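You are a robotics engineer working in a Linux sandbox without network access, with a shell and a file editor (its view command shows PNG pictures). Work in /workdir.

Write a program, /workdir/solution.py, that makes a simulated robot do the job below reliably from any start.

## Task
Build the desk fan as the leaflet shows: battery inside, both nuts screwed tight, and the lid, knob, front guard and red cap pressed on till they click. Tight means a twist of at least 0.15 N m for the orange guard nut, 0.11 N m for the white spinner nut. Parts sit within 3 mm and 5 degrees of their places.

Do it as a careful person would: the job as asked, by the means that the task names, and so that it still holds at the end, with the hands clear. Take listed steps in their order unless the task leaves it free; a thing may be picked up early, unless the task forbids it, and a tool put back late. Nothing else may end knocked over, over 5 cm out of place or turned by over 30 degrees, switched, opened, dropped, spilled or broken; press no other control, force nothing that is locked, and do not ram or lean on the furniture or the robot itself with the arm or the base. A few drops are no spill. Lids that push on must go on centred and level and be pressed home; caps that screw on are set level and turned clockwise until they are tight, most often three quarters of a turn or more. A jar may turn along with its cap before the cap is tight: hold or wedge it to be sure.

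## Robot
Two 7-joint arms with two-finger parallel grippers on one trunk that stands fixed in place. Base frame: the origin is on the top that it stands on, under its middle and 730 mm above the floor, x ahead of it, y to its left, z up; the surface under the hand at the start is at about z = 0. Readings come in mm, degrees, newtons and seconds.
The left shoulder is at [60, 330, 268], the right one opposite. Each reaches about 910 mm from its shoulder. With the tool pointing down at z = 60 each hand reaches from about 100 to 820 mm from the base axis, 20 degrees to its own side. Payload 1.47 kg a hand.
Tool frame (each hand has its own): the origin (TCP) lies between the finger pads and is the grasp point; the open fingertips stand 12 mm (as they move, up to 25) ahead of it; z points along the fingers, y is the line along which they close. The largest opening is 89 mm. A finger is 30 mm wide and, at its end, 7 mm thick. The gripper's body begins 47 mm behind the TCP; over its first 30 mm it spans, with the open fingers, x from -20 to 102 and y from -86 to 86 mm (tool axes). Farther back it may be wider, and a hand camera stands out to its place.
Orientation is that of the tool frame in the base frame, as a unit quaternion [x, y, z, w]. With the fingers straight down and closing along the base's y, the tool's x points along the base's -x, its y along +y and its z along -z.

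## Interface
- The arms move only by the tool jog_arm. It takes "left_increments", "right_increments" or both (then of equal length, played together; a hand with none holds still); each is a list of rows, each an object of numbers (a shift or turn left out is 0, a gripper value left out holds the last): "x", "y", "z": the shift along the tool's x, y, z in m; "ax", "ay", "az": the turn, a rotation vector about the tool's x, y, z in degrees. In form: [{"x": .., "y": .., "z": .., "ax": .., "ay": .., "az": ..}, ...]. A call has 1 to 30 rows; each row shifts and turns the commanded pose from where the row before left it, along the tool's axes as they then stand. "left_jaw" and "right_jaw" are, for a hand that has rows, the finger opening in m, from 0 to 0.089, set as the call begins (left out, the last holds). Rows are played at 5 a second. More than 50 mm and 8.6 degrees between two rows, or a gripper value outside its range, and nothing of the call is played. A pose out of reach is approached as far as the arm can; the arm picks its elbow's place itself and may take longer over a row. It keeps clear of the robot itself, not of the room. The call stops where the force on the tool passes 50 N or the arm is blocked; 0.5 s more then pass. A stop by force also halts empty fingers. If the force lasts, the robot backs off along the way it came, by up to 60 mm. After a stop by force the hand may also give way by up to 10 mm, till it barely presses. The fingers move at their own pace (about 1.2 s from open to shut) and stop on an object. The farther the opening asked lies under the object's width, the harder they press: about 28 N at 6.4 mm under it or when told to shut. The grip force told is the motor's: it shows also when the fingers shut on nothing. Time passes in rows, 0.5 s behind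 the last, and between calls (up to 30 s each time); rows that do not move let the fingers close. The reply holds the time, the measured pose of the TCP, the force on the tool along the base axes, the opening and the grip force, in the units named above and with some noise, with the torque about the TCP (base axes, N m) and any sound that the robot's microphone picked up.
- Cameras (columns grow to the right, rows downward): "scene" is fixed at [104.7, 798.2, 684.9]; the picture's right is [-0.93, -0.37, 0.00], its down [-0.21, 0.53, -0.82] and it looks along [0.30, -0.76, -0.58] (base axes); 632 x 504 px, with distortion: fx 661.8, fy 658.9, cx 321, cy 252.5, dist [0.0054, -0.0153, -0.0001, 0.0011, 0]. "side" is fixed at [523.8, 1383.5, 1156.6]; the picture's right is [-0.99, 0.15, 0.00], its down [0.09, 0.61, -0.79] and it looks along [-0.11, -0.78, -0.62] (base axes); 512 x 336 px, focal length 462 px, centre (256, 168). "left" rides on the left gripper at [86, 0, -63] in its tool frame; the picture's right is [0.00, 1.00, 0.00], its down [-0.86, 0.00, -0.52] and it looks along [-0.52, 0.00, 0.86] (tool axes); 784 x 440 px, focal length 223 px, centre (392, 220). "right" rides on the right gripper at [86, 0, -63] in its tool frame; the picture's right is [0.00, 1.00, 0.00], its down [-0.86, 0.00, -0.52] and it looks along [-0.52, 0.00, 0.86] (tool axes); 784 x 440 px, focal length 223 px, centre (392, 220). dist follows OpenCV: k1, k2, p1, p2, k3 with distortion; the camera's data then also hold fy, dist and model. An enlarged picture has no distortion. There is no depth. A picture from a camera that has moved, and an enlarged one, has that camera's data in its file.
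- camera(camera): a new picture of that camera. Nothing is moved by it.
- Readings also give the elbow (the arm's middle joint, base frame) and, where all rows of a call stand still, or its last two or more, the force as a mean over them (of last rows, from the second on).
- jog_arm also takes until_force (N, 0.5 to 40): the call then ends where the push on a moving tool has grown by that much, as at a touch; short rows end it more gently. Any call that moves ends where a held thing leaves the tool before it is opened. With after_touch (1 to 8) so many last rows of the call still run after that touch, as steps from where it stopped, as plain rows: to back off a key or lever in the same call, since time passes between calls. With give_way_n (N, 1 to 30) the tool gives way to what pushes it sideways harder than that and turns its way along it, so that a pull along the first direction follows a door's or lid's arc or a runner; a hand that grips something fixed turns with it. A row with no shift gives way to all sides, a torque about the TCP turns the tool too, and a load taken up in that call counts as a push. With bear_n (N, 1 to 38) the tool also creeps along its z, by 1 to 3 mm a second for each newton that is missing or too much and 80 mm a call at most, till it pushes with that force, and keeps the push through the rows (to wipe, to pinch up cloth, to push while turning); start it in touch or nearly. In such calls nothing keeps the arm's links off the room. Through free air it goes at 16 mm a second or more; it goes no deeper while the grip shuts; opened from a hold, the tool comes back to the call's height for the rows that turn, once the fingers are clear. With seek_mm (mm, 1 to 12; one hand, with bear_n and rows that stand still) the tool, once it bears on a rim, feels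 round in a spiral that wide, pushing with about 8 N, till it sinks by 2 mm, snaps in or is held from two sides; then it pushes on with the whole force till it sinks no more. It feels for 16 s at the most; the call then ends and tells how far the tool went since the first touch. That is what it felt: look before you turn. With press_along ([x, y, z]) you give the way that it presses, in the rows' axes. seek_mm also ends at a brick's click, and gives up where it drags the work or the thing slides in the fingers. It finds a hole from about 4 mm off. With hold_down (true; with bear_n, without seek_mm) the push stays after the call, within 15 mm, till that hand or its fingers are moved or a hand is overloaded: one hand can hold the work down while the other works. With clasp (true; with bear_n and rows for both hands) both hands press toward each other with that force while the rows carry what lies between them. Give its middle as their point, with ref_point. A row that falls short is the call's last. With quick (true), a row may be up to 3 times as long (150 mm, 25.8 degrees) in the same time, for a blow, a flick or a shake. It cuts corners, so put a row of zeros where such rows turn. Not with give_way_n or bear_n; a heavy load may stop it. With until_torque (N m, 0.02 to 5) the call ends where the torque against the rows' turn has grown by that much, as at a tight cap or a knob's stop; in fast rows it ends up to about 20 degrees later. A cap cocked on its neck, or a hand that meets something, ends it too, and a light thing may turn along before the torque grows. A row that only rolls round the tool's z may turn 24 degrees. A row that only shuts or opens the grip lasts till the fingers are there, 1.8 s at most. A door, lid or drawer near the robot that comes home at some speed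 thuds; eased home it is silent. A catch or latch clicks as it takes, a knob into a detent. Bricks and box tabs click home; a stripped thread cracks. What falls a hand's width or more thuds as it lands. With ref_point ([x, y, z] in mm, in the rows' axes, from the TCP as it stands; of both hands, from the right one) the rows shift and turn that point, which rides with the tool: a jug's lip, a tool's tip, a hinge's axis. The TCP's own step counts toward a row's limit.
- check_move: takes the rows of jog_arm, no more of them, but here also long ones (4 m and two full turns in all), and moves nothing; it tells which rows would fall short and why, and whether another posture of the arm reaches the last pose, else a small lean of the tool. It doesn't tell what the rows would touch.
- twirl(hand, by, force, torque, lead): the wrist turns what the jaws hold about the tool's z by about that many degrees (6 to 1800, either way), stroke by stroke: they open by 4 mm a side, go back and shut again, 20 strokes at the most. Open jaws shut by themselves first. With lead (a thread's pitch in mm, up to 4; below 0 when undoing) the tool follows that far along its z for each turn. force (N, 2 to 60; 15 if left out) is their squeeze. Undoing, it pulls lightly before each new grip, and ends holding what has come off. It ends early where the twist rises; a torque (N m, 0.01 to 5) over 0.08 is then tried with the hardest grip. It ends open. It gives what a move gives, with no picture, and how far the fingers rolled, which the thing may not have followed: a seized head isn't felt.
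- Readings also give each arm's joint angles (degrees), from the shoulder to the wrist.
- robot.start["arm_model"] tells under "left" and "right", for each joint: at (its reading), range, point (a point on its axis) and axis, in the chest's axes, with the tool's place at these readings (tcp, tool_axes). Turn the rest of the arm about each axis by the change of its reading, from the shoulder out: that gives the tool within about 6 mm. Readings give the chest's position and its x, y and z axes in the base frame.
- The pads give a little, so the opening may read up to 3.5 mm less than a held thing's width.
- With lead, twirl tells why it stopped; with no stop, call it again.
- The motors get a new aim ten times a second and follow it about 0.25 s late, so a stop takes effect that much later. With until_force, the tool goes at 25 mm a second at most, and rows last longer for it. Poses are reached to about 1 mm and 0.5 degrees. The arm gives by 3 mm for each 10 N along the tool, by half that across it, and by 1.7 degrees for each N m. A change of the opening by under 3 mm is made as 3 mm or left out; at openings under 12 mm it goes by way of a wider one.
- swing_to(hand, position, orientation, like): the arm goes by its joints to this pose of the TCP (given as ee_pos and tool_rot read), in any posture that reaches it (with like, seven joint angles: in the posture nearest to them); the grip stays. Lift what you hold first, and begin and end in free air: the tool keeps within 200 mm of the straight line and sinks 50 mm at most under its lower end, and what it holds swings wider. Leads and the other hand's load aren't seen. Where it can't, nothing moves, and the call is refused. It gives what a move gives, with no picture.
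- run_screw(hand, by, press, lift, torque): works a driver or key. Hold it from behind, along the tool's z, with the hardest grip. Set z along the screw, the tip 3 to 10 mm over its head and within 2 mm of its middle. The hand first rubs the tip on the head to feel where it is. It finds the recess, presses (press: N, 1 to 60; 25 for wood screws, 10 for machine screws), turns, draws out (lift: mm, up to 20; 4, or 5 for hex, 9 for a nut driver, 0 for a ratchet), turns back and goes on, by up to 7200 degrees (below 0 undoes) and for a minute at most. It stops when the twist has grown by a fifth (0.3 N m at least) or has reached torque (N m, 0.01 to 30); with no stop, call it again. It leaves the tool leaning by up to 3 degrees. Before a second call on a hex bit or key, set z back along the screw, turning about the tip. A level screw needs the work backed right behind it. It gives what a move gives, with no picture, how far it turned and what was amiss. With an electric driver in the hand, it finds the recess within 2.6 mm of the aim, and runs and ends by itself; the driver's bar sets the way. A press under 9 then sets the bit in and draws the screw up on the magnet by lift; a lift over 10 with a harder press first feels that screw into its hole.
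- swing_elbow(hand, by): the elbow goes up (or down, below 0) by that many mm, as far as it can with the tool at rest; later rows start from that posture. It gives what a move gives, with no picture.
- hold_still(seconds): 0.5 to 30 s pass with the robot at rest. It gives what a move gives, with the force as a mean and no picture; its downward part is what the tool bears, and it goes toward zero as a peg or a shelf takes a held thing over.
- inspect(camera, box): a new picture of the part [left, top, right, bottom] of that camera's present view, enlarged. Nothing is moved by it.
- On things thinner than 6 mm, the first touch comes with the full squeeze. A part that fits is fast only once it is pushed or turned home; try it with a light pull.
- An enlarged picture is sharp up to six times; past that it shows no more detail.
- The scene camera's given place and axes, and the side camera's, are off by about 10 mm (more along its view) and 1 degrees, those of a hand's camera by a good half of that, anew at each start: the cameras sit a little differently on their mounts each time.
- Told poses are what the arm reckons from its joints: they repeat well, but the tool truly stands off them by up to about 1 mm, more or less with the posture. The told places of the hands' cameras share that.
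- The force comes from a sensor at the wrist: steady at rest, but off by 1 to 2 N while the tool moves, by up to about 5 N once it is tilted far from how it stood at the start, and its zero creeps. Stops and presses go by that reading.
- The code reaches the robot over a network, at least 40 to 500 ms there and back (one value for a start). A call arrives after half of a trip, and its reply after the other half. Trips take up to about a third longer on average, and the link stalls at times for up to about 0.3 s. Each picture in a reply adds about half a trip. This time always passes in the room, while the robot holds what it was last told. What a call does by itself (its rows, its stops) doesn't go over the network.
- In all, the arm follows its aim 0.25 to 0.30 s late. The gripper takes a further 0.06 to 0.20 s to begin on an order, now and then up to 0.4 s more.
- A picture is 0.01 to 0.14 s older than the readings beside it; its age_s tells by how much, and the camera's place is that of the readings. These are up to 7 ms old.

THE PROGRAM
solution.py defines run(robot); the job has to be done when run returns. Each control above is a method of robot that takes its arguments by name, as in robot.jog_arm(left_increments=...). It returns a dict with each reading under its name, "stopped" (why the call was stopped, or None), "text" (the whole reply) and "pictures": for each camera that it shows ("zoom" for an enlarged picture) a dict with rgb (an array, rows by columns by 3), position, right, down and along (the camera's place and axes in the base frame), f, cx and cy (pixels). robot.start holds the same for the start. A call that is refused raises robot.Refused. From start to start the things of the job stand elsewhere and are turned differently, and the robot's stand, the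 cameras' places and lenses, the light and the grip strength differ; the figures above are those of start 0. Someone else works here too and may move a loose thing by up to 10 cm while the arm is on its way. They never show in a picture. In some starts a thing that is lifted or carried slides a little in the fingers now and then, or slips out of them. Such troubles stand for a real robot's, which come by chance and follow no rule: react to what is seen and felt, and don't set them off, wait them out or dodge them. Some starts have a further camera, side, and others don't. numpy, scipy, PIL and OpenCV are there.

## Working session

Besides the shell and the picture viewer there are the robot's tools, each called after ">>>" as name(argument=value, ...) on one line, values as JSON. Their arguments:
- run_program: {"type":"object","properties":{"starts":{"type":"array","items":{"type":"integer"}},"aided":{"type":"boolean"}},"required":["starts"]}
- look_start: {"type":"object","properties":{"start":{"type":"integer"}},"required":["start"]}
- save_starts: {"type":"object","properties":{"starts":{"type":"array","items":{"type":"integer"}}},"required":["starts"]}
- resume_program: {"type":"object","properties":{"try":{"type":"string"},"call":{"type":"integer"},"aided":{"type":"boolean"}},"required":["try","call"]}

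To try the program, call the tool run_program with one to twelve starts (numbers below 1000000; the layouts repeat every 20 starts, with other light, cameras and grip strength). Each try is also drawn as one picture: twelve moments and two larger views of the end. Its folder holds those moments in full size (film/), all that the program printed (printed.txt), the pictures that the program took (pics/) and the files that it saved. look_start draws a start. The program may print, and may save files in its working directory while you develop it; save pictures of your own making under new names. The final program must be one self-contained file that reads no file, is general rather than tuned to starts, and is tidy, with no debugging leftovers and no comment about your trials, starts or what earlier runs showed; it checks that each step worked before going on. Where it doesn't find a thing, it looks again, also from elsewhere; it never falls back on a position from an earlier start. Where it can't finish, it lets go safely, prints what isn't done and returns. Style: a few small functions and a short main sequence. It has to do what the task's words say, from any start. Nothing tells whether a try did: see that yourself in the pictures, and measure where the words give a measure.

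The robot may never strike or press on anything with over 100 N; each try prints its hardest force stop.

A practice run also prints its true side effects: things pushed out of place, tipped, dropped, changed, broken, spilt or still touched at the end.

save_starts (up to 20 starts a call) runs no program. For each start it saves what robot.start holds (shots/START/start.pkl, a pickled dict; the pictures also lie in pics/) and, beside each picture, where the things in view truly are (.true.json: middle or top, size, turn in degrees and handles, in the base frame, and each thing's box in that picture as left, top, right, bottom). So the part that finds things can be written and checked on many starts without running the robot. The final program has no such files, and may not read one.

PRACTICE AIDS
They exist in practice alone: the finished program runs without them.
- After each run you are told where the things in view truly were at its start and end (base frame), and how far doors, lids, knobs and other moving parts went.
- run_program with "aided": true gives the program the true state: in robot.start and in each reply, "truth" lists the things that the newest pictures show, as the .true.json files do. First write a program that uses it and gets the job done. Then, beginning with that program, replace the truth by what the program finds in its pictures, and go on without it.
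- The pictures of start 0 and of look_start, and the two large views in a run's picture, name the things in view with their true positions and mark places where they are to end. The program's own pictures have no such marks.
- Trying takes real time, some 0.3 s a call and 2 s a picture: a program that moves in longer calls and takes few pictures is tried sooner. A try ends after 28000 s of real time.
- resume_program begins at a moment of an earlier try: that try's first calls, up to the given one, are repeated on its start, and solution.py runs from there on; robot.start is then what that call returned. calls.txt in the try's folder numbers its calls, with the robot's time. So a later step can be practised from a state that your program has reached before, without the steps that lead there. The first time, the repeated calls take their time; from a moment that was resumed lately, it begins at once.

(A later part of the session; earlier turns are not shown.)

>>> run_program(starts=[123,125,126,127,128,129,130,132,133,134,135,136], aided=false)

```text
start 123: the program ran to its end; ended at 1357 s after 450 calls; force stops 0; side effects: none; picture: runs/054_start123/film.png
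truly, at the start (base frame, mm): desk fan base middle [337.0, -8.0, 85.0], turned -90.0 degrees; green battery pack middle [442.0, 128.0, 14.0], turned 0.0 degrees; white rear guard middle [421.0, 275.0, 24.0], turned -90.0 degrees; blue fan blade middle [293.0, 153.0, 15.0], turned -120.0 degrees; grey battery lid middle [278.0, -160.0, 14.0], turned -90.0 degrees; yellow speed knob middle [268.0, -248.0, 13.0], turned -90.0 degrees; orange guard nut middle [378.0, -143.0, 11.0], turned -90.0 degrees; white spinner nut middle [473.0, -139.0, 15.0], turned -60.0 degrees; blue rimmed front guard middle [420.0, -289.0, 33.0], turned -90.0 degrees; red centre cap middle [269.0, -318.0, 13.0], turned -90.0 degrees; black parts tray middle [368.0, -8.0, 4.0], turned -90.0 degrees; fan leaflet middle [631.0, 310.0, 133.0], turned -90.0 degrees
truly, at the end (base frame, mm): desk fan base middle [338.0, -6.0, 85.0], turned -90.0 degrees; green battery pack middle [277.0, 16.0, 23.0], turned -90.0 degrees; white rear guard middle [405.0, -6.0, 129.0], turned -120.0 degrees; blue fan blade middle [397.0, 0.0, 143.0], turned 149.0 degrees; grey battery lid middle [276.0, 15.0, 43.0], turned -90.0 degrees; yellow speed knob middle [276.0, -59.0, 47.0], turned -90.0 degrees; orange guard nut middle [405.0, -6.0, 119.0], turned -9.0 degrees; white spinner nut middle [405.0, -6.0, 164.0], turned -69.0 degrees; blue rimmed front guard middle [405.0, -6.0, 171.0], turned -60.0 degrees; red centre cap middle [405.0, -6.0, 201.0], turned -45.0 degrees; fan leaflet middle [631.0, 310.0, 133.0], turned -90.0 degrees

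start 125: the program ran to its end; ended at 1097 s after 415 calls; force stops 0; side effects: none; picture: runs/054_start125/film.png
truly, at the start (base frame, mm): desk fan base middle [285.0, -70.0, 85.0], turned -91.0 degrees; green battery pack middle [392.0, 64.0, 14.0], turned -1.0 degrees; white rear guard middle [373.0, 212.0, 24.0], turned -91.0 degrees; blue fan blade middle [243.0, 92.0, 15.0], turned -121.0 degrees; grey battery lid middle [224.0, -221.0, 14.0], turned -91.0 degrees; yellow speed knob middle [213.0, -309.0, 13.0], turned -91.0 degrees; orange guard nut middle [324.0, -205.0, 11.0], turned -91.0 degrees; white spinner nut middle [399.0, -206.0, 15.0], turned -91.0 degrees; blue rimmed front guard middle [365.0, -352.0, 33.0], turned -91.0 degrees; red centre cap middle [213.0, -379.0, 13.0], turned -91.0 degrees; fan leaflet middle [581.0, 260.0, 133.0], turned -90.0 degrees; black parts tray middle [316.0, -70.0, 4.0], turned -91.0 degrees
truly, at the end (base frame, mm): desk fan base middle [287.0, -70.0, 85.0], turned -91.0 degrees; green battery pack middle [226.0, -47.0, 23.0], turned -91.0 degrees; white rear guard middle [355.0, -71.0, 129.0], turned -120.0 degrees; blue fan blade middle [343.0, -71.0, 143.0], turned -174.0 degrees; grey battery lid middle [226.0, -47.0, 43.0], turned -91.0 degrees; yellow speed knob middle [224.0, -121.0, 47.0], turned -46.0 degrees; orange guard nut middle [354.0, -71.0, 119.0], turned 35.0 degrees; white spinner nut middle [354.0, -71.0, 165.0], turned -17.0 degrees; blue rimmed front guard middle [355.0, -71.0, 171.0], turned -46.0 degrees; red centre cap middle [355.0, -71.0, 201.0], turned -75.0 degrees; fan leaflet middle [581.0, 260.0, 133.0], turned -90.0 degrees

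start 126: the program ran to its end; ended at 1165 s after 434 calls; force stops 0; side effects: none; picture: runs/054_start126/film.png
truly, at the start (base frame, mm): desk fan base middle [334.0, -50.0, 85.0], turned -90.0 degrees; green battery pack middle [439.0, 85.0, 14.0], turned 0.0 degrees; white rear guard middle [418.0, 232.0, 24.0], turned -90.0 degrees; blue fan blade middle [290.0, 111.0, 15.0], turned -120.0 degrees; grey battery lid middle [274.0, -202.0, 14.0], turned -90.0 degrees; yellow speed knob middle [264.0, -290.0, 13.0], turned -90.0 degrees; orange guard nut middle [374.0, -185.0, 11.0], turned -90.0 degrees; white spinner nut middle [449.0, -185.0, 15.0], turned -90.0 degrees; blue rimmed front guard middle [416.0, -332.0, 33.0], turned -90.0 degrees; red centre cap middle [264.0, -360.0, 13.0], turned -90.0 degrees; black parts tray middle [364.0, -50.0, 4.0], turned -90.0 degrees; fan leaflet middle [633.0, 198.0, 133.0], turned -91.0 degrees
truly, at the end (base frame, mm): desk fan base middle [335.0, -49.0, 85.0], turned -90.0 degrees; green battery pack middle [273.0, -27.0, 23.0], turned -90.0 degrees; white rear guard middle [404.0, -49.0, 129.0], turned -119.0 degrees; blue fan blade middle [395.0, -42.0, 143.0], turned 140.0 degrees; grey battery lid middle [274.0, -27.0, 43.0], turned -90.0 degrees; yellow speed knob middle [274.0, -101.0, 47.0], turned -3.0 degrees; orange guard nut middle [403.0, -49.0, 119.0], turned 31.0 degrees; white spinner nut middle [403.0, -49.0, 164.0], turned -30.0 degrees; blue rimmed front guard middle [404.0, -49.0, 171.0], turned -45.0 degrees; red centre cap middle [404.0, -49.0, 201.0], turned -44.0 degrees; fan leaflet middle [633.0, 198.0, 133.0], turned -91.0 degrees

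start 127: the program ran to its end; ended at 1133 s after 419 calls; force stops 0; side effects: none; picture: runs/054_start127/film.png
truly, at the start (base frame, mm): desk fan base middle [284.0, 0.0, 85.0], turned -90.0 degrees; green battery pack middle [389.0, 135.0, 14.0], turned 0.0 degrees; white rear guard middle [368.0, 282.0, 24.0], turned -90.0 degrees; blue fan blade middle [240.0, 161.0, 15.0], turned -120.0 degrees; grey battery lid middle [224.0, -152.0, 14.0], turned -90.0 degrees; yellow speed knob middle [214.0, -240.0, 13.0], turned -90.0 degrees; orange guard nut middle [324.0, -135.0, 11.0], turned -90.0 degrees; white spinner nut middle [399.0, -135.0, 15.0], turned -90.0 degrees; blue rimmed front guard middle [366.0, -282.0, 33.0], turned -90.0 degrees; red centre cap middle [214.0, -310.0, 13.0], turned -90.0 degrees; black parts tray middle [314.0, 0.0, 4.0], turned -90.0 degrees; fan leaflet middle [581.0, 305.0, 133.0], turned -91.0 degrees
truly, at the end (base frame, mm): desk fan base middle [285.0, 1.0, 85.0], turned -91.0 degrees; green battery pack middle [224.0, 24.0, 23.0], turned -90.0 degrees; white rear guard middle [352.0, 0.0, 129.0], turned -123.0 degrees; blue fan blade middle [345.0, 9.0, 143.0], turned 133.0 degrees; grey battery lid middle [223.0, 23.0, 43.0], turned -91.0 degrees; yellow speed knob middle [223.0, -51.0, 47.0], turned -44.0 degrees; orange guard nut middle [352.0, 0.0, 119.0], turned 75.0 degrees; white spinner nut middle [352.0, 0.0, 164.0], turned 13.0 degrees; blue rimmed front guard middle [352.0, 0.0, 171.0], turned -61.0 degrees; red centre cap middle [352.0, 0.0, 201.0], turned -61.0 degrees; fan leaflet middle [581.0, 305.0, 133.0], turned -91.0 degrees

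start 128: the program ran to its end; ended at 1205 s after 398 calls; force stops 0; side effects: none; picture: runs/054_start128/film.png
truly, at the start (base frame, mm): desk fan base middle [284.0, -100.0, 85.0], turned -90.0 degrees; green battery pack middle [389.0, 35.0, 14.0], turned 0.0 degrees; white rear guard middle [368.0, 182.0, 24.0], turned -90.0 degrees; blue fan blade middle [240.0, 61.0, 15.0], turned -120.0 degrees; grey battery lid middle [224.0, -252.0, 14.0], turned -90.0 degrees; yellow speed knob middle [214.0, -340.0, 13.0], turned -90.0 degrees; orange guard nut middle [324.0, -235.0, 11.0], turned -90.0 degrees; white spinner nut middle [399.0, -235.0, 15.0], turned -90.0 degrees; blue rimmed front guard middle [366.0, -382.0, 33.0], turned -90.0 degrees; red centre cap middle [229.0, -429.0, 13.0], turned 1.0 degrees; black parts tray middle [314.0, -100.0, 4.0], turned -90.0 degrees; fan leaflet middle [583.0, 220.0, 133.0], turned -91.0 degrees
truly, at the end (base frame, mm): desk fan base middle [286.0, -99.0, 85.0], turned -90.0 degrees; green battery pack middle [224.0, -78.0, 23.0], turned -91.0 degrees; white rear guard middle [354.0, -100.0, 129.0], turned -106.0 degrees; blue fan blade middle [360.0, -91.0, 143.0], turned 58.0 degrees; grey battery lid middle [224.0, -77.0, 43.0], turned -90.0 degrees; yellow speed knob middle [224.0, -151.0, 47.0], turned -29.0 degrees; orange guard nut middle [353.0, -100.0, 119.0], turned 44.0 degrees; white spinner nut middle [353.0, -100.0, 164.0], turned 46.0 degrees; blue rimmed front guard middle [354.0, -100.0, 171.0], turned -30.0 degrees; red centre cap middle [354.0, -100.0, 201.0], turned 106.0 degrees; fan leaflet middle [583.0, 220.0, 133.0], turned -91.0 degrees; black parts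 tray middle [315.0, -99.0, 4.0], turned -90.0 degrees

start 129: the program ran to its end; ended at 1188 s after 454 calls; force stops 0; side effects: none; picture: runs/054_start129/film.png
truly, at the start (base frame, mm): desk fan base middle [284.0, 0.0, 85.0], turned -90.0 degrees; green battery pack middle [389.0, 135.0, 14.0], turned 0.0 degrees; white rear guard middle [368.0, 282.0, 24.0], turned -90.0 degrees; blue fan blade middle [240.0, 161.0, 15.0], turned -120.0 degrees; grey battery lid middle [224.0, -152.0, 14.0], turned -90.0 degrees; yellow speed knob middle [214.0, -240.0, 13.0], turned -90.0 degrees; orange guard nut middle [324.0, -135.0, 11.0], turned -90.0 degrees; white spinner nut middle [399.0, -135.0, 15.0], turned -90.0 degrees; blue rimmed front guard middle [366.0, -282.0, 33.0], turned -90.0 degrees; red centre cap middle [214.0, -310.0, 13.0], turned -90.0 degrees; black parts tray middle [314.0, 0.0, 4.0], turned -90.0 degrees; fan leaflet middle [583.0, 340.0, 133.0], turned -90.0 degrees
truly, at the end (base frame, mm): desk fan base middle [284.0, 2.0, 85.0], turned -90.0 degrees; green battery pack middle [223.0, 23.0, 23.0], turned -90.0 degrees; white rear guard middle [351.0, 2.0, 129.0], turned -121.0 degrees; blue fan blade middle [341.0, 6.0, 143.0], turned 167.0 degrees; grey battery lid middle [223.0, 23.0, 43.0], turned -90.0 degrees; yellow speed knob middle [223.0, -51.0, 47.0], turned -52.0 degrees; orange guard nut middle [352.0, 2.0, 119.0], turned 81.0 degrees; white spinner nut middle [352.0, 2.0, 164.0], turned 16.0 degrees; blue rimmed front guard middle [351.0, 2.0, 171.0], turned -61.0 degrees; red centre cap middle [351.0, 2.0, 201.0], turned -45.0 degrees; fan leaflet middle [583.0, 340.0, 133.0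], turned -90.0 degrees

start 130: the program ran to its end; ended at 1452 s after 576 calls; force stops 0; side effects: none; picture: runs/054_start130/film.png
truly, at the start (base frame, mm): desk fan base middle [284.0, 0.0, 85.0], turned -90.0 degrees; green battery pack middle [389.0, 135.0, 14.0], turned 0.0 degrees; white rear guard middle [368.0, 282.0, 24.0], turned -90.0 degrees; blue fan blade middle [240.0, 161.0, 15.0], turned -120.0 degrees; grey battery lid middle [224.0, -152.0, 14.0], turned -90.0 degrees; yellow speed knob middle [214.0, -240.0, 13.0], turned -90.0 degrees; orange guard nut middle [324.0, -135.0, 11.0], turned -90.0 degrees; white spinner nut middle [399.0, -135.0, 15.0], turned -90.0 degrees; blue rimmed front guard middle [366.0, -282.0, 33.0], turned -90.0 degrees; red centre cap middle [214.0, -310.0, 13.0], turned -90.0 degrees; black parts tray middle [314.0, 0.0, 4.0], turned -90.0 degrees; fan leaflet middle [580.0, 322.0, 133.0], turned -90.0 degrees
truly, at the end (base frame, mm): desk fan base middle [285.0, 0.0, 85.0], turned -90.0 degrees; green battery pack middle [223.0, 23.0, 23.0], turned -90.0 degrees; white rear guard middle [352.0, 0.0, 129.0], turned -101.0 degrees; blue fan blade middle [364.0, 0.0, 143.0], turned 6.0 degrees; grey battery lid middle [223.0, 23.0, 43.0], turned -90.0 degrees; yellow speed knob middle [223.0, -51.0, 47.0], turned -50.0 degrees; orange guard nut middle [352.0, 0.0, 119.0], turned 75.0 degrees; white spinner nut middle [352.0, 0.0, 164.0], turned 7.0 degrees; blue rimmed front guard middle [352.0, 0.0, 171.0], turned -62.0 degrees; red centre cap middle [352.0, 0.0, 201.0], turned -61.0 degrees; fan leaflet middle [580.0, 322.0, 133.0], turned -90.0 degrees

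start 132: the program ran to its end; ended at 1082 s after 406 calls; force stops 0; side effects: none; picture: runs/054_start132/film.png
truly, at the start (base frame, mm): desk fan base middle [284.0, 0.0, 85.0], turned -90.0 degrees; green battery pack middle [389.0, 135.0, 14.0], turned 0.0 degrees; white rear guard middle [368.0, 282.0, 24.0], turned -90.0 degrees; blue fan blade middle [240.0, 161.0, 15.0], turned -120.0 degrees; grey battery lid middle [224.0, -152.0, 14.0], turned -90.0 degrees; yellow speed knob middle [214.0, -240.0, 13.0], turned -90.0 degrees; orange guard nut middle [324.0, -135.0, 11.0], turned -90.0 degrees; white spinner nut middle [399.0, -135.0, 15.0], turned -90.0 degrees; blue rimmed front guard middle [366.0, -282.0, 33.0], turned -90.0 degrees; red centre cap middle [214.0, -310.0, 13.0], turned -90.0 degrees; black parts tray middle [314.0, 0.0, 4.0], turned -90.0 degrees; fan leaflet middle [581.0, 310.0, 133.0], turned -90.0 degrees
truly, at the end (base frame, mm): desk fan base middle [284.0, 0.0, 85.0], turned -90.0 degrees; green battery pack middle [223.0, 22.0, 23.0], turned -90.0 degrees; white rear guard middle [352.0, 0.0, 129.0], turned -121.0 degrees; blue fan blade middle [363.0, 4.0, 143.0], turned 25.0 degrees; grey battery lid middle [223.0, 23.0, 43.0], turned -90.0 degrees; yellow speed knob middle [222.0, -51.0, 47.0], turned -47.0 degrees; orange guard nut middle [352.0, 0.0, 119.0], turned 27.0 degrees; white spinner nut middle [352.0, 0.0, 164.0], turned 18.0 degrees; blue rimmed front guard middle [352.0, 0.0, 171.0], turned -61.0 degrees; red centre cap middle [352.0, 0.0, 201.0], turned -57.0 degrees; fan leaflet middle [581.0, 310.0, 133.0], turned -90.0 degrees

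start 133: the program ran to its end; ended at 1077 s after 406 calls; force stops 0; side effects: none; picture: runs/054_start133/film.png
truly, at the start (base frame, mm): desk fan base middle [334.0, -100.0, 85.0], turned -90.0 degrees; green battery pack middle [439.0, 35.0, 14.0], turned 0.0 degrees; white rear guard middle [418.0, 182.0, 24.0], turned -90.0 degrees; blue fan blade middle [290.0, 61.0, 15.0], turned -120.0 degrees; grey battery lid middle [274.0, -252.0, 14.0], turned -90.0 degrees; yellow speed knob middle [264.0, -340.0, 13.0], turned -90.0 degrees; orange guard nut middle [374.0, -235.0, 11.0], turned -90.0 degrees; white spinner nut middle [449.0, -235.0, 15.0], turned -90.0 degrees; blue rimmed front guard middle [416.0, -382.0, 33.0], turned -90.0 degrees; red centre cap middle [264.0, -410.0, 13.0], turned -90.0 degrees; black parts tray middle [364.0, -100.0, 4.0], turned -90.0 degrees
truly, at the end (base frame, mm): desk fan base middle [334.0, -99.0, 85.0], turned -90.0 degrees; green battery pack middle [272.0, -78.0, 23.0], turned -90.0 degrees; white rear guard middle [402.0, -99.0, 129.0], turned -117.0 degrees; blue fan blade middle [393.0, -93.0, 143.0], turned 148.0 degrees; grey battery lid middle [273.0, -78.0, 43.0], turned -90.0 degrees; yellow speed knob middle [273.0, -152.0, 47.0], turned 0.0 degrees; orange guard nut middle [402.0, -99.0, 119.0], turned -3.0 degrees; white spinner nut middle [402.0, -99.0, 164.0], turned -32.0 degrees; blue rimmed front guard middle [402.0, -99.0, 171.0], turned -45.0 degrees; red centre cap middle [402.0, -99.0, 201.0], turned -61.0 degrees; fan leaflet middle [631.0, 210.0, 133.0], turned -90.0 degrees; black parts tray middle [364.0, -100.0, 4.0], turned -90.0 degrees

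start 134: the program ran to its end; ended at 1162 s after 440 calls; force stops 0; side effects: none; picture: runs/054_start134/film.png
truly, at the start (base frame, mm): desk fan base middle [284.0, 0.0, 85.0], turned -90.0 degrees; green battery pack middle [389.0, 135.0, 14.0], turned 0.0 degrees; white rear guard middle [368.0, 282.0, 24.0], turned -90.0 degrees; blue fan blade middle [240.0, 161.0, 15.0], turned -120.0 degrees; grey battery lid middle [224.0, -152.0, 14.0], turned -90.0 degrees; yellow speed knob middle [214.0, -240.0, 13.0], turned -90.0 degrees; orange guard nut middle [324.0, -135.0, 11.0], turned -90.0 degrees; white spinner nut middle [399.0, -135.0, 15.0], turned -90.0 degrees; blue rimmed front guard middle [366.0, -282.0, 33.0], turned -90.0 degrees; red centre cap middle [214.0, -310.0, 13.0], turned -90.0 degrees; black parts tray middle [314.0, 0.0, 4.0], turned -90.0 degrees; fan leaflet middle [581.0, 310.0, 133.0], turned -90.0 degrees
truly, at the end (base frame, mm): desk fan base middle [284.0, 1.0, 85.0], turned -90.0 degrees; green battery pack middle [222.0, 23.0, 23.0], turned -90.0 degrees; white rear guard middle [351.0, 1.0, 129.0], turned -121.0 degrees; blue fan blade middle [342.0, 6.0, 143.0], turned 156.0 degrees; grey battery lid middle [223.0, 23.0, 43.0], turned -90.0 degrees; yellow speed knob middle [223.0, -51.0, 47.0], turned -45.0 degrees; orange guard nut middle [352.0, 1.0, 119.0], turned 35.0 degrees; white spinner nut middle [352.0, 1.0, 164.0], turned 16.0 degrees; blue rimmed front guard middle [351.0, 1.0, 171.0], turned -63.0 degrees; red centre cap middle [351.0, 1.0, 201.0], turned -60.0 degrees; fan leaflet middle [581.0, 310.0, 133.0], turned -90.0 degrees

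start 135: the program ran to its end; ended at 1137 s after 420 calls; force stops 0; side effects: none; picture: runs/054_start135/film.png
truly, at the start (base frame, mm): desk fan base middle [284.0, 0.0, 85.0], turned -90.0 degrees; green battery pack middle [389.0, 135.0, 14.0], turned 0.0 degrees; white rear guard middle [368.0, 282.0, 24.0], turned -90.0 degrees; blue fan blade middle [240.0, 161.0, 15.0], turned -120.0 degrees; grey battery lid middle [224.0, -152.0, 14.0], turned -90.0 degrees; yellow speed knob middle [214.0, -240.0, 13.0], turned -90.0 degrees; orange guard nut middle [324.0, -135.0, 11.0], turned -90.0 degrees; white spinner nut middle [399.0, -135.0, 15.0], turned -90.0 degrees; blue rimmed front guard middle [366.0, -282.0, 33.0], turned -90.0 degrees; red centre cap middle [214.0, -310.0, 13.0], turned -90.0 degrees; black parts tray middle [314.0, 0.0, 4.0], turned -90.0 degrees; fan leaflet middle [581.0, 310.0, 133.0], turned -90.0 degrees
truly, at the end (base frame, mm): desk fan base middle [285.0, 1.0, 85.0], turned -90.0 degrees; green battery pack middle [223.0, 24.0, 23.0], turned -90.0 degrees; white rear guard middle [351.0, 0.0, 129.0], turned -121.0 degrees; blue fan blade middle [343.0, 7.0, 143.0], turned 151.0 degrees; grey battery lid middle [223.0, 23.0, 43.0], turned -90.0 degrees; yellow speed knob middle [223.0, -51.0, 47.0], turned -45.0 degrees; orange guard nut middle [352.0, 1.0, 119.0], turned 2.0 degrees; white spinner nut middle [352.0, 1.0, 164.0], turned 59.0 degrees; blue rimmed front guard middle [351.0, 0.0, 171.0], turned -60.0 degrees; red centre cap middle [351.0, 0.0, 201.0], turned -59.0 degrees; fan leaflet middle [581.0, 310.0, 133.0], turned -90.0 degrees

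start 136: the program ran to its end; ended at 1110 s after 429 calls; force stops 0; side effects: none; picture: runs/054_start136/film.png
truly, at the start (base frame, mm): desk fan base middle [284.0, 0.0, 85.0], turned -90.0 degrees; green battery pack middle [389.0, 135.0, 14.0], turned 0.0 degrees; white rear guard middle [368.0, 282.0, 24.0], turned -90.0 degrees; blue fan blade middle [240.0, 161.0, 15.0], turned -120.0 degrees; grey battery lid middle [224.0, -152.0, 14.0], turned -90.0 degrees; yellow speed knob middle [214.0, -240.0, 13.0], turned -90.0 degrees; orange guard nut middle [324.0, -135.0, 11.0], turned -90.0 degrees; white spinner nut middle [399.0, -135.0, 15.0], turned -90.0 degrees; blue rimmed front guard middle [366.0, -282.0, 33.0], turned -90.0 degrees; red centre cap middle [214.0, -310.0, 13.0], turned -90.0 degrees; black parts tray middle [314.0, 0.0, 4.0], turned -90.0 degrees; fan leaflet middle [581.0, 310.0, 133.0], turned -90.0 degrees
truly, at the end (base frame, mm): desk fan base middle [285.0, 2.0, 85.0], turned -90.0 degrees; green battery pack middle [224.0, 23.0, 23.0], turned -89.0 degrees; white rear guard middle [353.0, 1.0, 129.0], turned -121.0 degrees; blue fan blade middle [361.0, 9.0, 143.0], turned 42.0 degrees; grey battery lid middle [224.0, 24.0, 43.0], turned -90.0 degrees; yellow speed knob middle [224.0, -50.0, 47.0], turned -45.0 degrees; orange guard nut middle [353.0, 2.0, 119.0], turned 36.0 degrees; white spinner nut middle [353.0, 2.0, 164.0], turned 59.0 degrees; blue rimmed front guard middle [353.0, 1.0, 171.0], turned -60.0 degrees; red centre cap middle [353.0, 1.0, 201.0], turned -44.0 degrees; fan leaflet middle [581.0, 310.0, 133.0], turned -90.0 degrees
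```

```bash
cd /workdir && for d in runs/054_*; do echo "== $d  clicks: $(grep -c snap $d/log.txt) torque: $(grep -c 'torque asked' $d/log.txt) printed: $(wc -c < $d/printed.txt)"; grep "SETBACK\|thud\|crack" $d/log.txt | cut -c1-160; awk '/===== battery/{p=1} /===== lid/{p=0} p && / seat \[/' $d/log.txt | sed 's/.*seat //' | tail -n +3 | tr '\n' ';'; echo; done; grep -A3 "twirl" runs/054_start125/log.txt | cut -c1-420
```

```text
== runs/054_start123  clicks: 4 torque: 2 printed: 0
[ 0.73  0.65 12.92] 0.3;[ 1.38  0.18 13.44] 0.1;[-0.39  0.68  6.45] 0.3;[-0.17  0.23  0.16] 0.0;
== runs/054_start125  clicks: 4 torque: 2 printed: 0
[0.5  0.07 0.16] 0.0;
== runs/054_start126  clicks: 4 torque: 2 printed: 0
[145   296s] SETBACK the knob is not where it was expected
[-0.47 -0.07  0.15] 0.0;
== runs/054_start127  clicks: 4 torque: 2 printed: 0
[0.33 0.55 0.1 ] 0.0;
== runs/054_start128  clicks: 4 torque: 2 printed: 0
[ 0.33 -0.58  0.34] 0.0;
== runs/054_start129  clicks: 4 torque: 2 printed: 0
[ 1.55  0.61 11.71] 0.2;[ 1.77 -0.09 12.31] 0.3;[-0.48  0.6   6.21] 0.4;[ 0.27 -0.66  0.12] 0.0;
== runs/054_start130  clicks: 4 torque: 2 printed: 0
[196   412s] SETBACK the fingers met something beside the rear guard
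[215   452s] SETBACK stopped in row 8 (left hand): the held thing left the tool; the commanded pose is now the measured one
[401   945s] SETBACK the blade did not go onto its seat
[0.44 0.73 6.15] 0.3;[-0.15  0.38  0.26] 0.0;
== runs/054_start132  clicks: 4 torque: 2 printed: 0
[0.64 0.2  6.74] 0.3;[ 0.43 -0.29 -0.13] 0.0;
== runs/054_start133  clicks: 4 torque: 2 printed: 0
[ 0.06 -0.23  0.34] 0.0;
== runs/054_start134  clicks: 4 torque: 2 printed: 0
[ 0.64 -0.14 12.63] 0.3;[ 0.95  0.43 12.83] 0.2;[-0.61  0.81  6.83] 0.5;[-0.48  0.01 -0.19] 0.0;
== runs/054_start135  clicks: 4 torque: 2 printed: 0
[-0.07 -0.17  0.43] 0.0;
== runs/054_start136  clicks: 4 torque: 2 printed: 0
[-0.26 -0.77  0.14] 0.0;
[245   539s] twirl r {'hand': 'right', 'by': 1080, 'lead': 1.0, 'torque': 0.22} -> [353.6, -69.9, 141.0] y58.6 t0.1 j [-9, 141, 158] el [53, -301, 564] w 64.8 0.0 F [-0.2, 0.4, 0.5] M [-0.05, -0.03, -0.01]  ['fingers rolled: 1020.0', 'strokes: 7']
[246   602s] twirl r {'hand': 'right', 'by': 1080, 'lead': 1.0, 'torque': 0.22} -> [354.2, -69.6, 138.6] y58.2 t0.3 j [-8, 140, 158] el [57, -302, 564] w 64.8 0.0 F [-0.2, 0.4, 0.5] M [-0.08, -0.05, 0.0]  ['fingers rolled: 900.0', 'strokes: 6']
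[247   639s] twirl r {'hand': 'right', 'by': 1080, 'lead': 1.0, 'torque': 0.22} -> [353.5, -70.2, 137.9] y-124.3 t0.6 j [-7, 140, -16] el [64, -310, 565] w 65.2 0.1 F [-0.3, 0.6, 0.4] M [-0.09, -0.05, -0.01] the twist at the wrist rose to the torque asked for ['fingers rolled: 232.0', 'strokes: 4', 'stopped: the twist at the wrist rose to the torque asked for']
[248   640s] jog_a r  -> [353.9, -70.4, 183.4] y-124.3 t0.6 j [-12, 137, -18] el [42, -319, 565] w 65.2 0.0 F [-0.2, 0.3, 0.3] M [-0.04, -0.04, -0.01]  
[249   640s]    fit guard nut  [353.66 -70.43 112.2 ] yaw -0.5 tilt [0. 0.] q 0.92 moved [-0.31 -0.77  0.  ]
[249   640s] seat [-0.31 -0.77  0.  ] 0.0
--
[320   838s] twirl r {'hand': 'right', 'by': 1080, 'lead': 1.0, 'torque': 0.16} -> [353.9, -71.1, 183.6] y22.7 t0.7 j [-28, 136, 176] el [-25, -234, 537] w 38.8 0.0 F [-0.4, 0.0, 0.3] M [0.0, -0.05, -0.02]  ['fingers rolled: 1070.0', 'strokes: 7']
[321   900s] twirl r {'hand': 'right', 'by': 1080, 'lead': 1.0, 'torque': 0.16} -> [353.2, -71.4, 179.0] y22.4 t0.3 j [-29, 136, 175] el [-24, -231, 536] w 38.4 0.0 F [-0.3, 0.2, 0.8] M [-0.04, -0.06, -0.01]  ['fingers rolled: 900.0', 'strokes: 6']
[322   935s] twirl r {'hand': 'right', 'by': 1080, 'lead': 1.0, 'torque': 0.16} -> [354.0, -71.4, 179.8] y-168.5 t0.3 j [-14, 138, 22] el [26, -301, 562] w 38.4 0.0 F [-0.6, 0.0, 0.6] M [0.0, -0.09, 0.0] the twist at the wrist rose to the torque asked for ['fingers rolled: 182.0', 'strokes: 4', 'stopped: the twist at the wrist rose to the torque asked for']
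[323   937s] jog_a r  -> [353.9, -71.2, 224.8] y-168.5 t0.5 j [-18, 133, 21] el [8, -305, 560] w 38.4 0.0 F [-0.4, 0.0, 0.6] M [-0.01, -0.06, 0.0]  
[324   937s]    fit spinner nut  [354.37 -71.36 154.  ] yaw -0.5 tilt [0. 0.] q 1.00 moved [ 1.34 -1.91  0.  ]
[324   937s] seat [ 1.34 -1.91  0.  ] 0.0
```

```bash
cd /workdir && awk '/===== rear guard/{p=1} /===== guard nut/{p=0} p' runs/054_start130/log.txt | cut -c1-200 | sed 's/ j \[[^]]*\] el \[[^]]*\]//; s/ M \[[^]]*\]//' | head -60
```

```text
[187   387s] ===== rear guard
[187   387s] seat [  15.65  280.99 -103.73] 0.0
[188   389s] jog_a r  -> [221.8, -52.4, 269.7] y-120.3 t0.1 w 40.8 0.1 F [-0.8, 0.3, 0.0]  
[189   395s] jog_a r  -> [321.2, -419.7, 291.5] y90.0 t0.3 w 40.8 0.0 F [-0.7, 0.4, 0.0]  
[189   395s] grasp [389.21 362.28  61.22] yaw 165.0 tilt [0. 0.] room 58.9
[190   400s] jog_a l {'left_jaw': 0.018} -> [389.3, 362.7, 270.4] y165.2 t0.2 w 18.5 0.1 F [0.2, 0.0, 0.1]  
[191   402s] jog_a l {'left_jaw': 0.018} -> [389.3, 362.3, 106.7] y164.9 t0.3 w 18.5 0.0 F [0.6, 0.3, -0.1]  
[192   402s]    fit rear guard  [367.9  280.97   4.52] yaw 0.0 tilt [0. 0.] q 0.99 moved [ 0.44 -0.18 -1.15]
[193   406s] jog_a l {'until_force': 6} -> [389.3, 361.8, 77.3] y164.9 t0.3 w 18.5 0.1 F [0.2, -0.2, -0.2]  
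[194   408s] jog_a l {'until_force': 6} -> [390.1, 362.5, 76.9] y164.9 t0.3 w 18.5 0.1 F [0.6, -0.3, -0.2]  
[195   410s] jog_a l {'until_force': 6} -> [389.6, 362.0, 77.0] y164.9 t0.3 w 18.5 0.1 F [0.5, -0.2, -0.4]  
[196   412s] jog_a l {'until_force': 4.5} -> [390.6, 361.8, 68.6] y164.9 t0.2 w 18.5 0.1 F [0.8, -0.2, 1.0] stopped in row 6 (left hand): TOUCH
[196   412s] setback the fingers met something beside the rear guard
[196   412s] SETBACK the fingers met something beside the rear guard
[196   412s] CHECKPOINT 196
[197   413s] swing l {'hand': 'left', 'by': 250} -> [390.4, 361.4, 68.5] y164.9 t0.3 w 17.9 0.2 F [1.5, 0.2, 2.0]  ['left hand out of reach, app
[198   414s] jog_a l  -> [389.6, 361.8, 92.9] y164.9 t0.3 w 18.5 0.0 F [0.3, 0.2, -0.4]  
[199   416s] jog_a l {'left_jaw': 0.0185} -> [390.1, 362.0, 113.0] y164.9 t0.2 w 18.5 0.0 F [0.4, -0.2, -0.4]  
[200   416s]    fit rear guard  [366.73 280.76   4.  ] yaw 0.0 tilt [0. 0.] q 0.19 moved [-1.17 -0.2   0.  ]
[201   420s] jog_a l  -> [389.5, 361.1, 269.1] y164.8 t0.2 w 18.5 0.0 F [0.4, -0.4, -0.6]  
[202   425s] jog_a l  -> [286.0, -0.0, 289.6] y0.5 t0.2 w 18.5 0.1 F [0.5, -0.1, -0.4]  
[204   425s]    fit rear guard  [337.95 282.01   4.  ] yaw 0.0 tilt [0. 0.] q 0.99 moved [-0.17  0.04  0.  ]
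[204   425s] FOUND rear guard 0 [337.95 282.01   4.  ] yaw 0.0 tilt [0. 0.]
[205   425s]    fit blade  [244.8  169.04   4.  ] yaw -0.6 tilt [0. 0.] q 0.95 moved [-1.24 -1.02  0.  ]
[205   425s] FOUND blade 0 [244.8  169.04   4.  ] yaw -0.6 tilt [0. 0.]
[205   425s] seat [ -13.87  281.86 -105.4 ] 0.0
[205   425s] grasp [379.95 354.76  59.55] yaw 150.0 tilt [0. 0.] room 59.3
[206   434s] jog_a l {'left_jaw': 0.018} -> [381.4, 354.5, 270.4] y149.9 t0.3 w 18.5 0.0 F [0.7, -0.6, -0.9]  
[207   436s] jog_a l {'left_jaw': 0.018} -> [379.1, 355.6, 104.6] y149.8 t0.3 w 18.5 0.0 F [0.6, -0.5, -0.4]  
[208   436s]    fit rear guard  [338.72 282.08   4.  ] yaw 0.0 tilt [0. 0.] q 0.99 moved [0.77 0.06 0.  ]
[209   440s] jog_a l {'until_force': 6} -> [381.0, 355.1, 75.9] y149.9 t0.3 w 18.5 0.1 F [0.8, -0.7, 0.0]  
[210   442s] jog_a l {'until_force': 6} -> [380.8, 354.9, 77.3] y150.5 t0.5 w 18.5 0.0 F [0.9, -0.2, -0.8]  
[211   444s] jog_a l {'until_force': 4.5} -> [380.5, 354.6, 58.9] y149.9 t0.3 w 18.5 0.0 F [0.7, 0.2, -0.7]  
[212   444s]    fit rear guard  [339.17 282.41   4.59] yaw 0.0 tilt [0. 0.] q 0.96 moved [0.45 0.33 0.59]
[213   448s] jog_a l {'left_jaw': 0.0} -> [380.5, 354.5, 58.9] y149.8 t0.3 w 2.3 24.7 F [0.3, -0.1, -0.8]  
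[214   450s] jog_a l  -> [380.8, 353.7, 62.8] y149.9 t0.3 w 2.3 24.4 F [0.5, -0.1, -0.9]  
[215   452s] jog_a l {'until_force': 4.5} -> [380.4, 354.8, 87.9] y149.9 t0.3 w 0.0 20.4 F [0.7, 0.1, -0.6] stopped in row 8 (left hand): the he
[215   452s] setback stopped in row 8 (left hand): the held thing left the tool; the commanded pose is now the measured one
[215   452s] SETBACK stopped in row 8 (left hand): the held thing left the tool; the commanded pose is now the measured one
[215   452s] CHECKPOINT 215
[216   454s] swing l {'hand': 'left', 'by': 250} -> [380.4, 355.1, 88.0] y149.9 t0.3 w 0.0 20.3 F [0.6, -0.5, -0.1]  ['left hand out of reach, 
[217   456s] jog_a l {'left_jaw': 0.012} -> [380.4, 355.1, 87.9] y149.9 t0.3 w 12.0 0.0 F [0.6, -0.5, -0.5]  
[218   458s] jog_a l  -> [380.2, 355.2, 113.2] y149.9 t0.3 w 12.0 0.1 F [0.6, -0.2, -0.4]  
[219   460s] jog_a l {'left_jaw': 0.018} -> [380.4, 354.4, 132.9] y149.9 t0.3 w 17.9 0.1 F [0.4, -0.4, -0.4]  
[220   460s]    fit rear guard  [342.58 285.9    4.  ] yaw 0.0 tilt [0. 0.] q 0.99 moved [3.41 3.5  0.  ]
[220   460s] FOUND rear guard 0 [342.58 285.9    4.  ] yaw 0.0 tilt [0. 0.]
[221   460s]    fit blade  [245.29 168.84   4.  ] yaw -0.6 tilt [0. 0.] q 0.94 moved [ 0.49 -0.2   0.  ]
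[221   460s] FOUND blade 0 [245.29 168.84   4.  ] yaw -0.6 tilt [0. 0.]
[221   460s] seat [  -9.24  285.75 -105.4 ] 0.0
[221   460s] grasp [384.58 358.65  59.55] yaw 150.0 tilt [0. 0.] room 54.8
[222   465s] jog_a l  -> [380.4, 354.0, 270.1] y149.8 t0.2 w 17.9 0.0 F [0.9, -0.3, -0.6]  
[223   466s] jog_a l {'left_jaw': 0.018} -> [384.8, 359.2, 270.2] y149.8 t0.3 w 17.9 0.0 F [1.1, -0.1, -0.2]  
[224   469s] jog_a l {'left_jaw': 0.018} -> [383.9, 357.2, 104.5] y150.3 t0.2 w 17.9 0.0 F [0.9, -0.1, -0.6]  
[225   469s]    fit rear guard  [342.63 285.98   4.  ] yaw 0.0 tilt [0. 0.] q 0.99 moved [0.05 0.07 0.  ]
[226   472s] jog_a l {'until_force': 6} -> [385.4, 358.7, 76.3] y149.9 t0.3 w 17.9 0.1 F [0.9, -0.3, -0.9]  
[227   474s] jog_a l {'until_force': 6} -> [383.9, 359.0, 75.9] y149.9 t0.2 w 17.9 0.1 F [0.7, -0.2, -0.7]  
[228   476s] jog_a l {'until_force': 6} -> [385.2, 359.1, 77.2] y149.9 t0.2 w 17.9 0.1 F [0.5, 0.1, -0.5]  
[229   478s] jog_a l {'until_force': 6} -> [384.6, 358.7, 76.1] y150.1 t0.1 w 17.9 0.1 F [0.5, -0.1, -0.4]  
[230   481s] jog_a l {'until_force': 4.5} -> [384.6, 358.8, 60.1] y150.2 t0.1 w 17.9 0.2 F [0.6, 0.0, -0.8]  
[231   481s]    fit rear guard  [342.77 286.73   4.54] yaw 0.0 tilt [0. 0.] q 0.95 moved [0.14 0.75 0.54]
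```

```bash
cd /workdir && awk '/===== blade/{p=1} /===== spinner/{p=0} p' runs/054_start130/log.txt | grep -v jog_a | cut -c1-150 | head -70
```

```text
[292   763s] ===== blade
[292   763s] seat [-106.18  168.73 -128.  ] 0.0
[294   769s] grasp [245.29 168.84  44.27] yaw -120.6 tilt [0. 0.] room 48.0
[297   774s]    fit blade  [245.69 170.36   4.  ] yaw -1.5 tilt [0. 0.] q 0.93 moved [0.4  1.51 0.  ]
[300   781s]    fit blade  [245.41 170.4    4.  ] yaw -1.5 tilt [0. 0.] q 0.92 moved [-0.29  0.04  0.  ]
[304   789s]    held blade  [245.61 169.43  34.  ] yaw 27.0 tilt [-0.22 -0.01] q 0.93 moved [ 0.45 -1.03  0.  ]
[307   797s]    held blade  [350.58  -0.08 227.11] yaw -84.0 tilt [0.27 0.18] q 0.91 moved [-0.05  0.01 -0.  ]
[308   797s]    sight guard nut  [351.04  -0.61 112.2 ] yaw -0.0 tilt [0. 0.] q 0.97 moved [-0.44 -0.73  0.  ]
[310   801s]    held blade  [350.76   0.44 177.9 ] yaw -85.5 tilt [0.11 0.22] q 0.93 moved [-0.02  0.02 -0.  ]
[315   809s]    held blade  [351.5   -0.19 164.81] yaw -89.1 tilt [0.31 0.48] q 0.93 moved [ 0.02  0.01 -0.  ]
[315   809s] seat [ 0.46  0.42 32.81] 0.6
[320   817s]    held blade  [352.18  -0.55 165.2 ] yaw -89.1 tilt [ 0.06 -0.1 ] q 0.93 moved [0.04 0.02 0.  ]
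[320   817s] seat [ 1.14  0.06 33.2 ] 0.1
[328   830s]    held blade  [351.14  -0.24 164.1 ] yaw -89.9 tilt [0.06 0.03] q 0.93 moved [0.03 0.01 0.  ]
[328   830s] seat [ 0.1   0.37 32.1 ] 0.1
[332   836s]    held blade  [352.84  -5.7  169.76] yaw -96.0 tilt [0.08 0.07] q 0.93 moved [ 1.55 -5.03  5.06]
[332   836s] seat [ 1.8  -5.09 37.76] 0.1
[337   844s]    held blade  [351.3    0.61 170.55] yaw -91.3 tilt [ 0.45 -0.21] q 0.95 moved [-0.01 -0.01 -0.  ]
[337   844s] seat [ 0.26  1.22 38.55] 0.5
[341   850s]    held blade  [351.06  -1.09 170.4 ] yaw -93.0 tilt [-0.26 -0.29] q 0.93 moved [0.04 0.03 0.  ]
[341   850s] seat [ 0.02 -0.48 38.4 ] 0.4
[346   858s]    held blade  [353.08  -0.7  170.28] yaw -84.5 tilt [-0.29 -0.08] q 0.93 moved [0.04 0.03 0.  ]
[346   858s] seat [ 2.05 -0.09 38.28] 0.3
[350   863s]    held blade  [350.03   0.57 170.47] yaw -89.8 tilt [-0.19  0.16] q 0.95 moved [0.03 0.01 0.  ]
[350   863s] seat [-1.01  1.18 38.47] 0.2
[354   869s]    held blade  [351.75  -1.81 170.17] yaw -92.0 tilt [ 0.02 -0.15] q 0.93 moved [0.06 0.04 0.  ]
[354   869s] seat [ 0.71 -1.2  38.17] 0.2
[359   877s]    held blade  [351.98   0.98 170.46] yaw -91.7 tilt [0.03 0.07] q 0.95 moved [0.05 0.03 0.  ]
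[359   877s] seat [ 0.94  1.59 38.46] 0.0
[367   890s]    held blade  [350.38  -0.87 170.17] yaw -85.2 tilt [ 0.01 -0.19] q 0.95 moved [ 0.03 -0.    0.  ]
[367   890s] seat [-0.65 -0.26 38.17] 0.2
[372   898s]    held blade  [353.81  -0.55 170.05] yaw -86.8 tilt [-0.04  0.09] q 0.93 moved [ 0.01 -0.02  0.  ]
[372   898s] seat [ 2.78  0.06 38.05] 0.1
[377   905s]    held blade  [349.56   1.04 170.28] yaw -94.2 tilt [ 0.02 -0.41] q 0.93 moved [0.04 0.07 0.  ]
[377   905s] seat [-1.47  1.65 38.28] 0.5
[385   918s]    held blade  [351.07  -2.38 170.15] yaw -92.7 tilt [0.09 0.25] q 0.93 moved [0.08 0.06 0.  ]
[385   918s] seat [ 0.03 -1.76 38.15] 0.2
[392   930s]    held blade  [351.85   1.36 170.31] yaw -85.6 tilt [-0.64 -0.23] q 0.92 moved [ 0.01 -0.03  0.  ]
[392   930s] seat [ 0.81  1.98 38.31] 0.7
[400   943s]    held blade  [349.7   -1.42 170.06] yaw -87.8 tilt [ 0.08 -0.25] q 0.93 moved [ 0.01 -0.02  0.  ]
[400   943s] seat [-1.33 -0.81 38.06] 0.3
[401   945s] setback the blade did not go onto its seat
[401   945s] SETBACK the blade did not go onto its seat
[401   945s] CHECKPOINT 401
[402   946s] swing l {'hand': 'left', 'by': 250} -> [347.3, 2.2, 207.2] y110.1 t2.7 j [-7, 128, -21] el [65, 308, 565] w 27.9 22.3 F [0.8, -0.3, -0.5]
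[410   963s]    fit blade  [242.12 169.25   4.  ] yaw -2.0 tilt [0. 0.] q 0.94 moved [-3.28 -1.15  0.  ]
[410   963s] FOUND blade 0 [242.12 169.25   4.  ] yaw -2.0 tilt [0. 0.]
[410   963s] seat [-108.91  169.86 -128.  ] 0.0
[410   963s] grasp [242.12 169.25  44.27] yaw -122.0 tilt [0. 0.] room 49.2
[414   971s]    fit blade  [241.73 169.54   4.  ] yaw -2.1 tilt [0. 0.] q 0.96 moved [-0.39  0.3   0.  ]
[419   981s]    fit blade  [241.99 169.7    4.  ] yaw -3.3 tilt [0. 0.] q 0.94 moved [0.26 0.16 0.  ]
[423   989s]    held blade  [241.65 169.86  34.  ] yaw -4.9 tilt [0. 0.] q 0.92 moved [-0.3   0.19 -0.  ]
[426   999s]    held blade  [350.41  -1.68 229.7 ] yaw 137.0 tilt [0.17 0.08] q 0.90 moved [-0.06 -0.04  0.  ]
[427   999s]    sight guard nut  [350.77  -0.98 112.2 ] yaw -0.0 tilt [0. 0.] q 0.39 moved [-0.26 -0.37  0.  ]
[429  1003s]    held blade  [351.62  -0.55 178.49] yaw 149.6 tilt [0.18 0.31] q 0.91 moved [ 0.05 -0.05 -0.  ]
[436  1017s]    held blade  [351.34  -0.68 132.59] yaw 151.4 tilt [ 0.16 -0.24] q 0.82 moved [ 0.03 -0.02  0.  ]
[436  1017s] seat [0.56 0.3  0.59] 0.3
[440  1026s]    fit blade  [351.54  -0.83 132.59] yaw 154.7 tilt [0. 0.] q 0.83 moved [ 0.2  -0.16  0.  ]
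[440  1026s] seat [0.76 0.15 0.59] 0.0
[440  1026s] CHECKPOINT 440
```

```bash
cd /workdir && awk '/\[31[0-9] |\[32[0-9] |\[33[0-7] /' runs/054_start130/log.txt | cut -c1-200 | sed 's/ j \[[^]]*\] el \[[^]]*\]//; s/ M \[[^]]*\]//' | tail -n 22; python3 - <<'E'
import cv2, numpy as np
ims=[cv2.imread(f'/workdir/runs/054_start130/c{c}_blade.jpg') for c in (328,332,337,436)]
cv2.imwrite('/workdir/m.png', np.vstack([np.hstack(ims[:2]),np.hstack(ims[2:])]))
E
```

```text
[320   817s]    held blade  [352.18  -0.55 165.2 ] yaw -89.1 tilt [ 0.06 -0.1 ] q 0.93 moved [0.04 0.02 0.  ]
[320   817s] seat [ 1.14  0.06 33.2 ] 0.1
[321   819s] jog_a l  -> [352.1, -1.5, 209.2] y109.4 t0.7 w 27.9 23.0 F [0.5, -0.7, -0.6]  
[322   821s] jog_a l {'until_force': 6} -> [350.4, -1.3, 210.0] y109.4 t0.7 w 27.9 23.0 F [0.7, -0.5, -0.5]  
[323   823s] jog_a l {'until_force': 6} -> [350.3, -0.4, 210.1] y109.0 t0.7 w 27.9 23.1 F [0.6, -0.4, -0.9]  
[324   825s] jog_a l {'until_force': 6} -> [350.6, -1.2, 209.0] y109.0 t0.7 w 27.9 22.8 F [0.9, -0.4, -0.8]  
[325   827s] jog_a l {'until_force': 6} -> [350.1, -0.2, 209.6] y109.0 t0.7 w 27.9 22.6 F [0.9, -0.7, -0.8]  
[326   828s] jog_a l {'until_force': 6} -> [350.5, -1.2, 209.5] y109.0 t0.7 w 27.9 22.9 F [0.8, -0.5, -0.5]  
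[327   830s] jog_a l {'until_force': 4.5} -> [351.0, -1.4, 205.4] y109.0 t0.7 w 27.9 22.4 F [0.5, -0.2, -0.2] stopped in row 4 (left hand): TOUC
[328   830s]    held blade  [351.14  -0.24 164.1 ] yaw -89.9 tilt [0.06 0.03] q 0.93 moved [0.03 0.01 0.  ]
[328   830s] seat [ 0.1   0.37 32.1 ] 0.1
[329   833s] jog_a l  -> [350.8, -1.1, 208.5] y109.0 t0.7 w 27.9 22.2 F [1.0, -0.7, -0.6]  
[330   834s] jog_a l {'until_force': 6} -> [351.3, -2.0, 208.3] y108.4 t0.7 w 27.9 22.9 F [0.4, -0.9, -0.7]  
[331   836s] jog_a l {'until_force': 4.5} -> [351.2, -1.8, 206.0] y108.4 t0.7 w 27.9 22.6 F [0.6, -0.5, -0.1] stopped in row 4 (left hand): TOUC
[332   836s]    held blade  [352.84  -5.7  169.76] yaw -96.0 tilt [0.08 0.07] q 0.93 moved [ 1.55 -5.03  5.06]
[332   836s] seat [ 1.8  -5.09 37.76] 0.1
[333   838s] jog_a l  -> [351.2, -2.0, 206.8] y108.4 t0.7 w 27.9 22.2 F [0.7, -0.3, -0.1]  
[334   840s] jog_a l {'until_force': 6} -> [348.9, 4.6, 207.6] y114.3 t1.1 w 27.9 23.4 F [0.7, -0.5, -0.6]  
[335   842s] jog_a l {'until_force': 6} -> [348.9, 4.3, 207.5] y114.3 t0.9 w 27.9 22.6 F [0.8, -0.6, -0.4]  
[336   844s] jog_a l {'until_force': 4.5} -> [349.1, 4.1, 206.8] y114.3 t0.9 w 27.9 22.3 F [0.1, -0.9, 0.5] stopped in row 4 (left hand): TOUCH 
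[337   844s]    held blade  [351.3    0.61 170.55] yaw -91.3 tilt [ 0.45 -0.21] q 0.95 moved [-0.01 -0.01 -0.  ]
[337   844s] seat [ 0.26  1.22 38.55] 0.5
```

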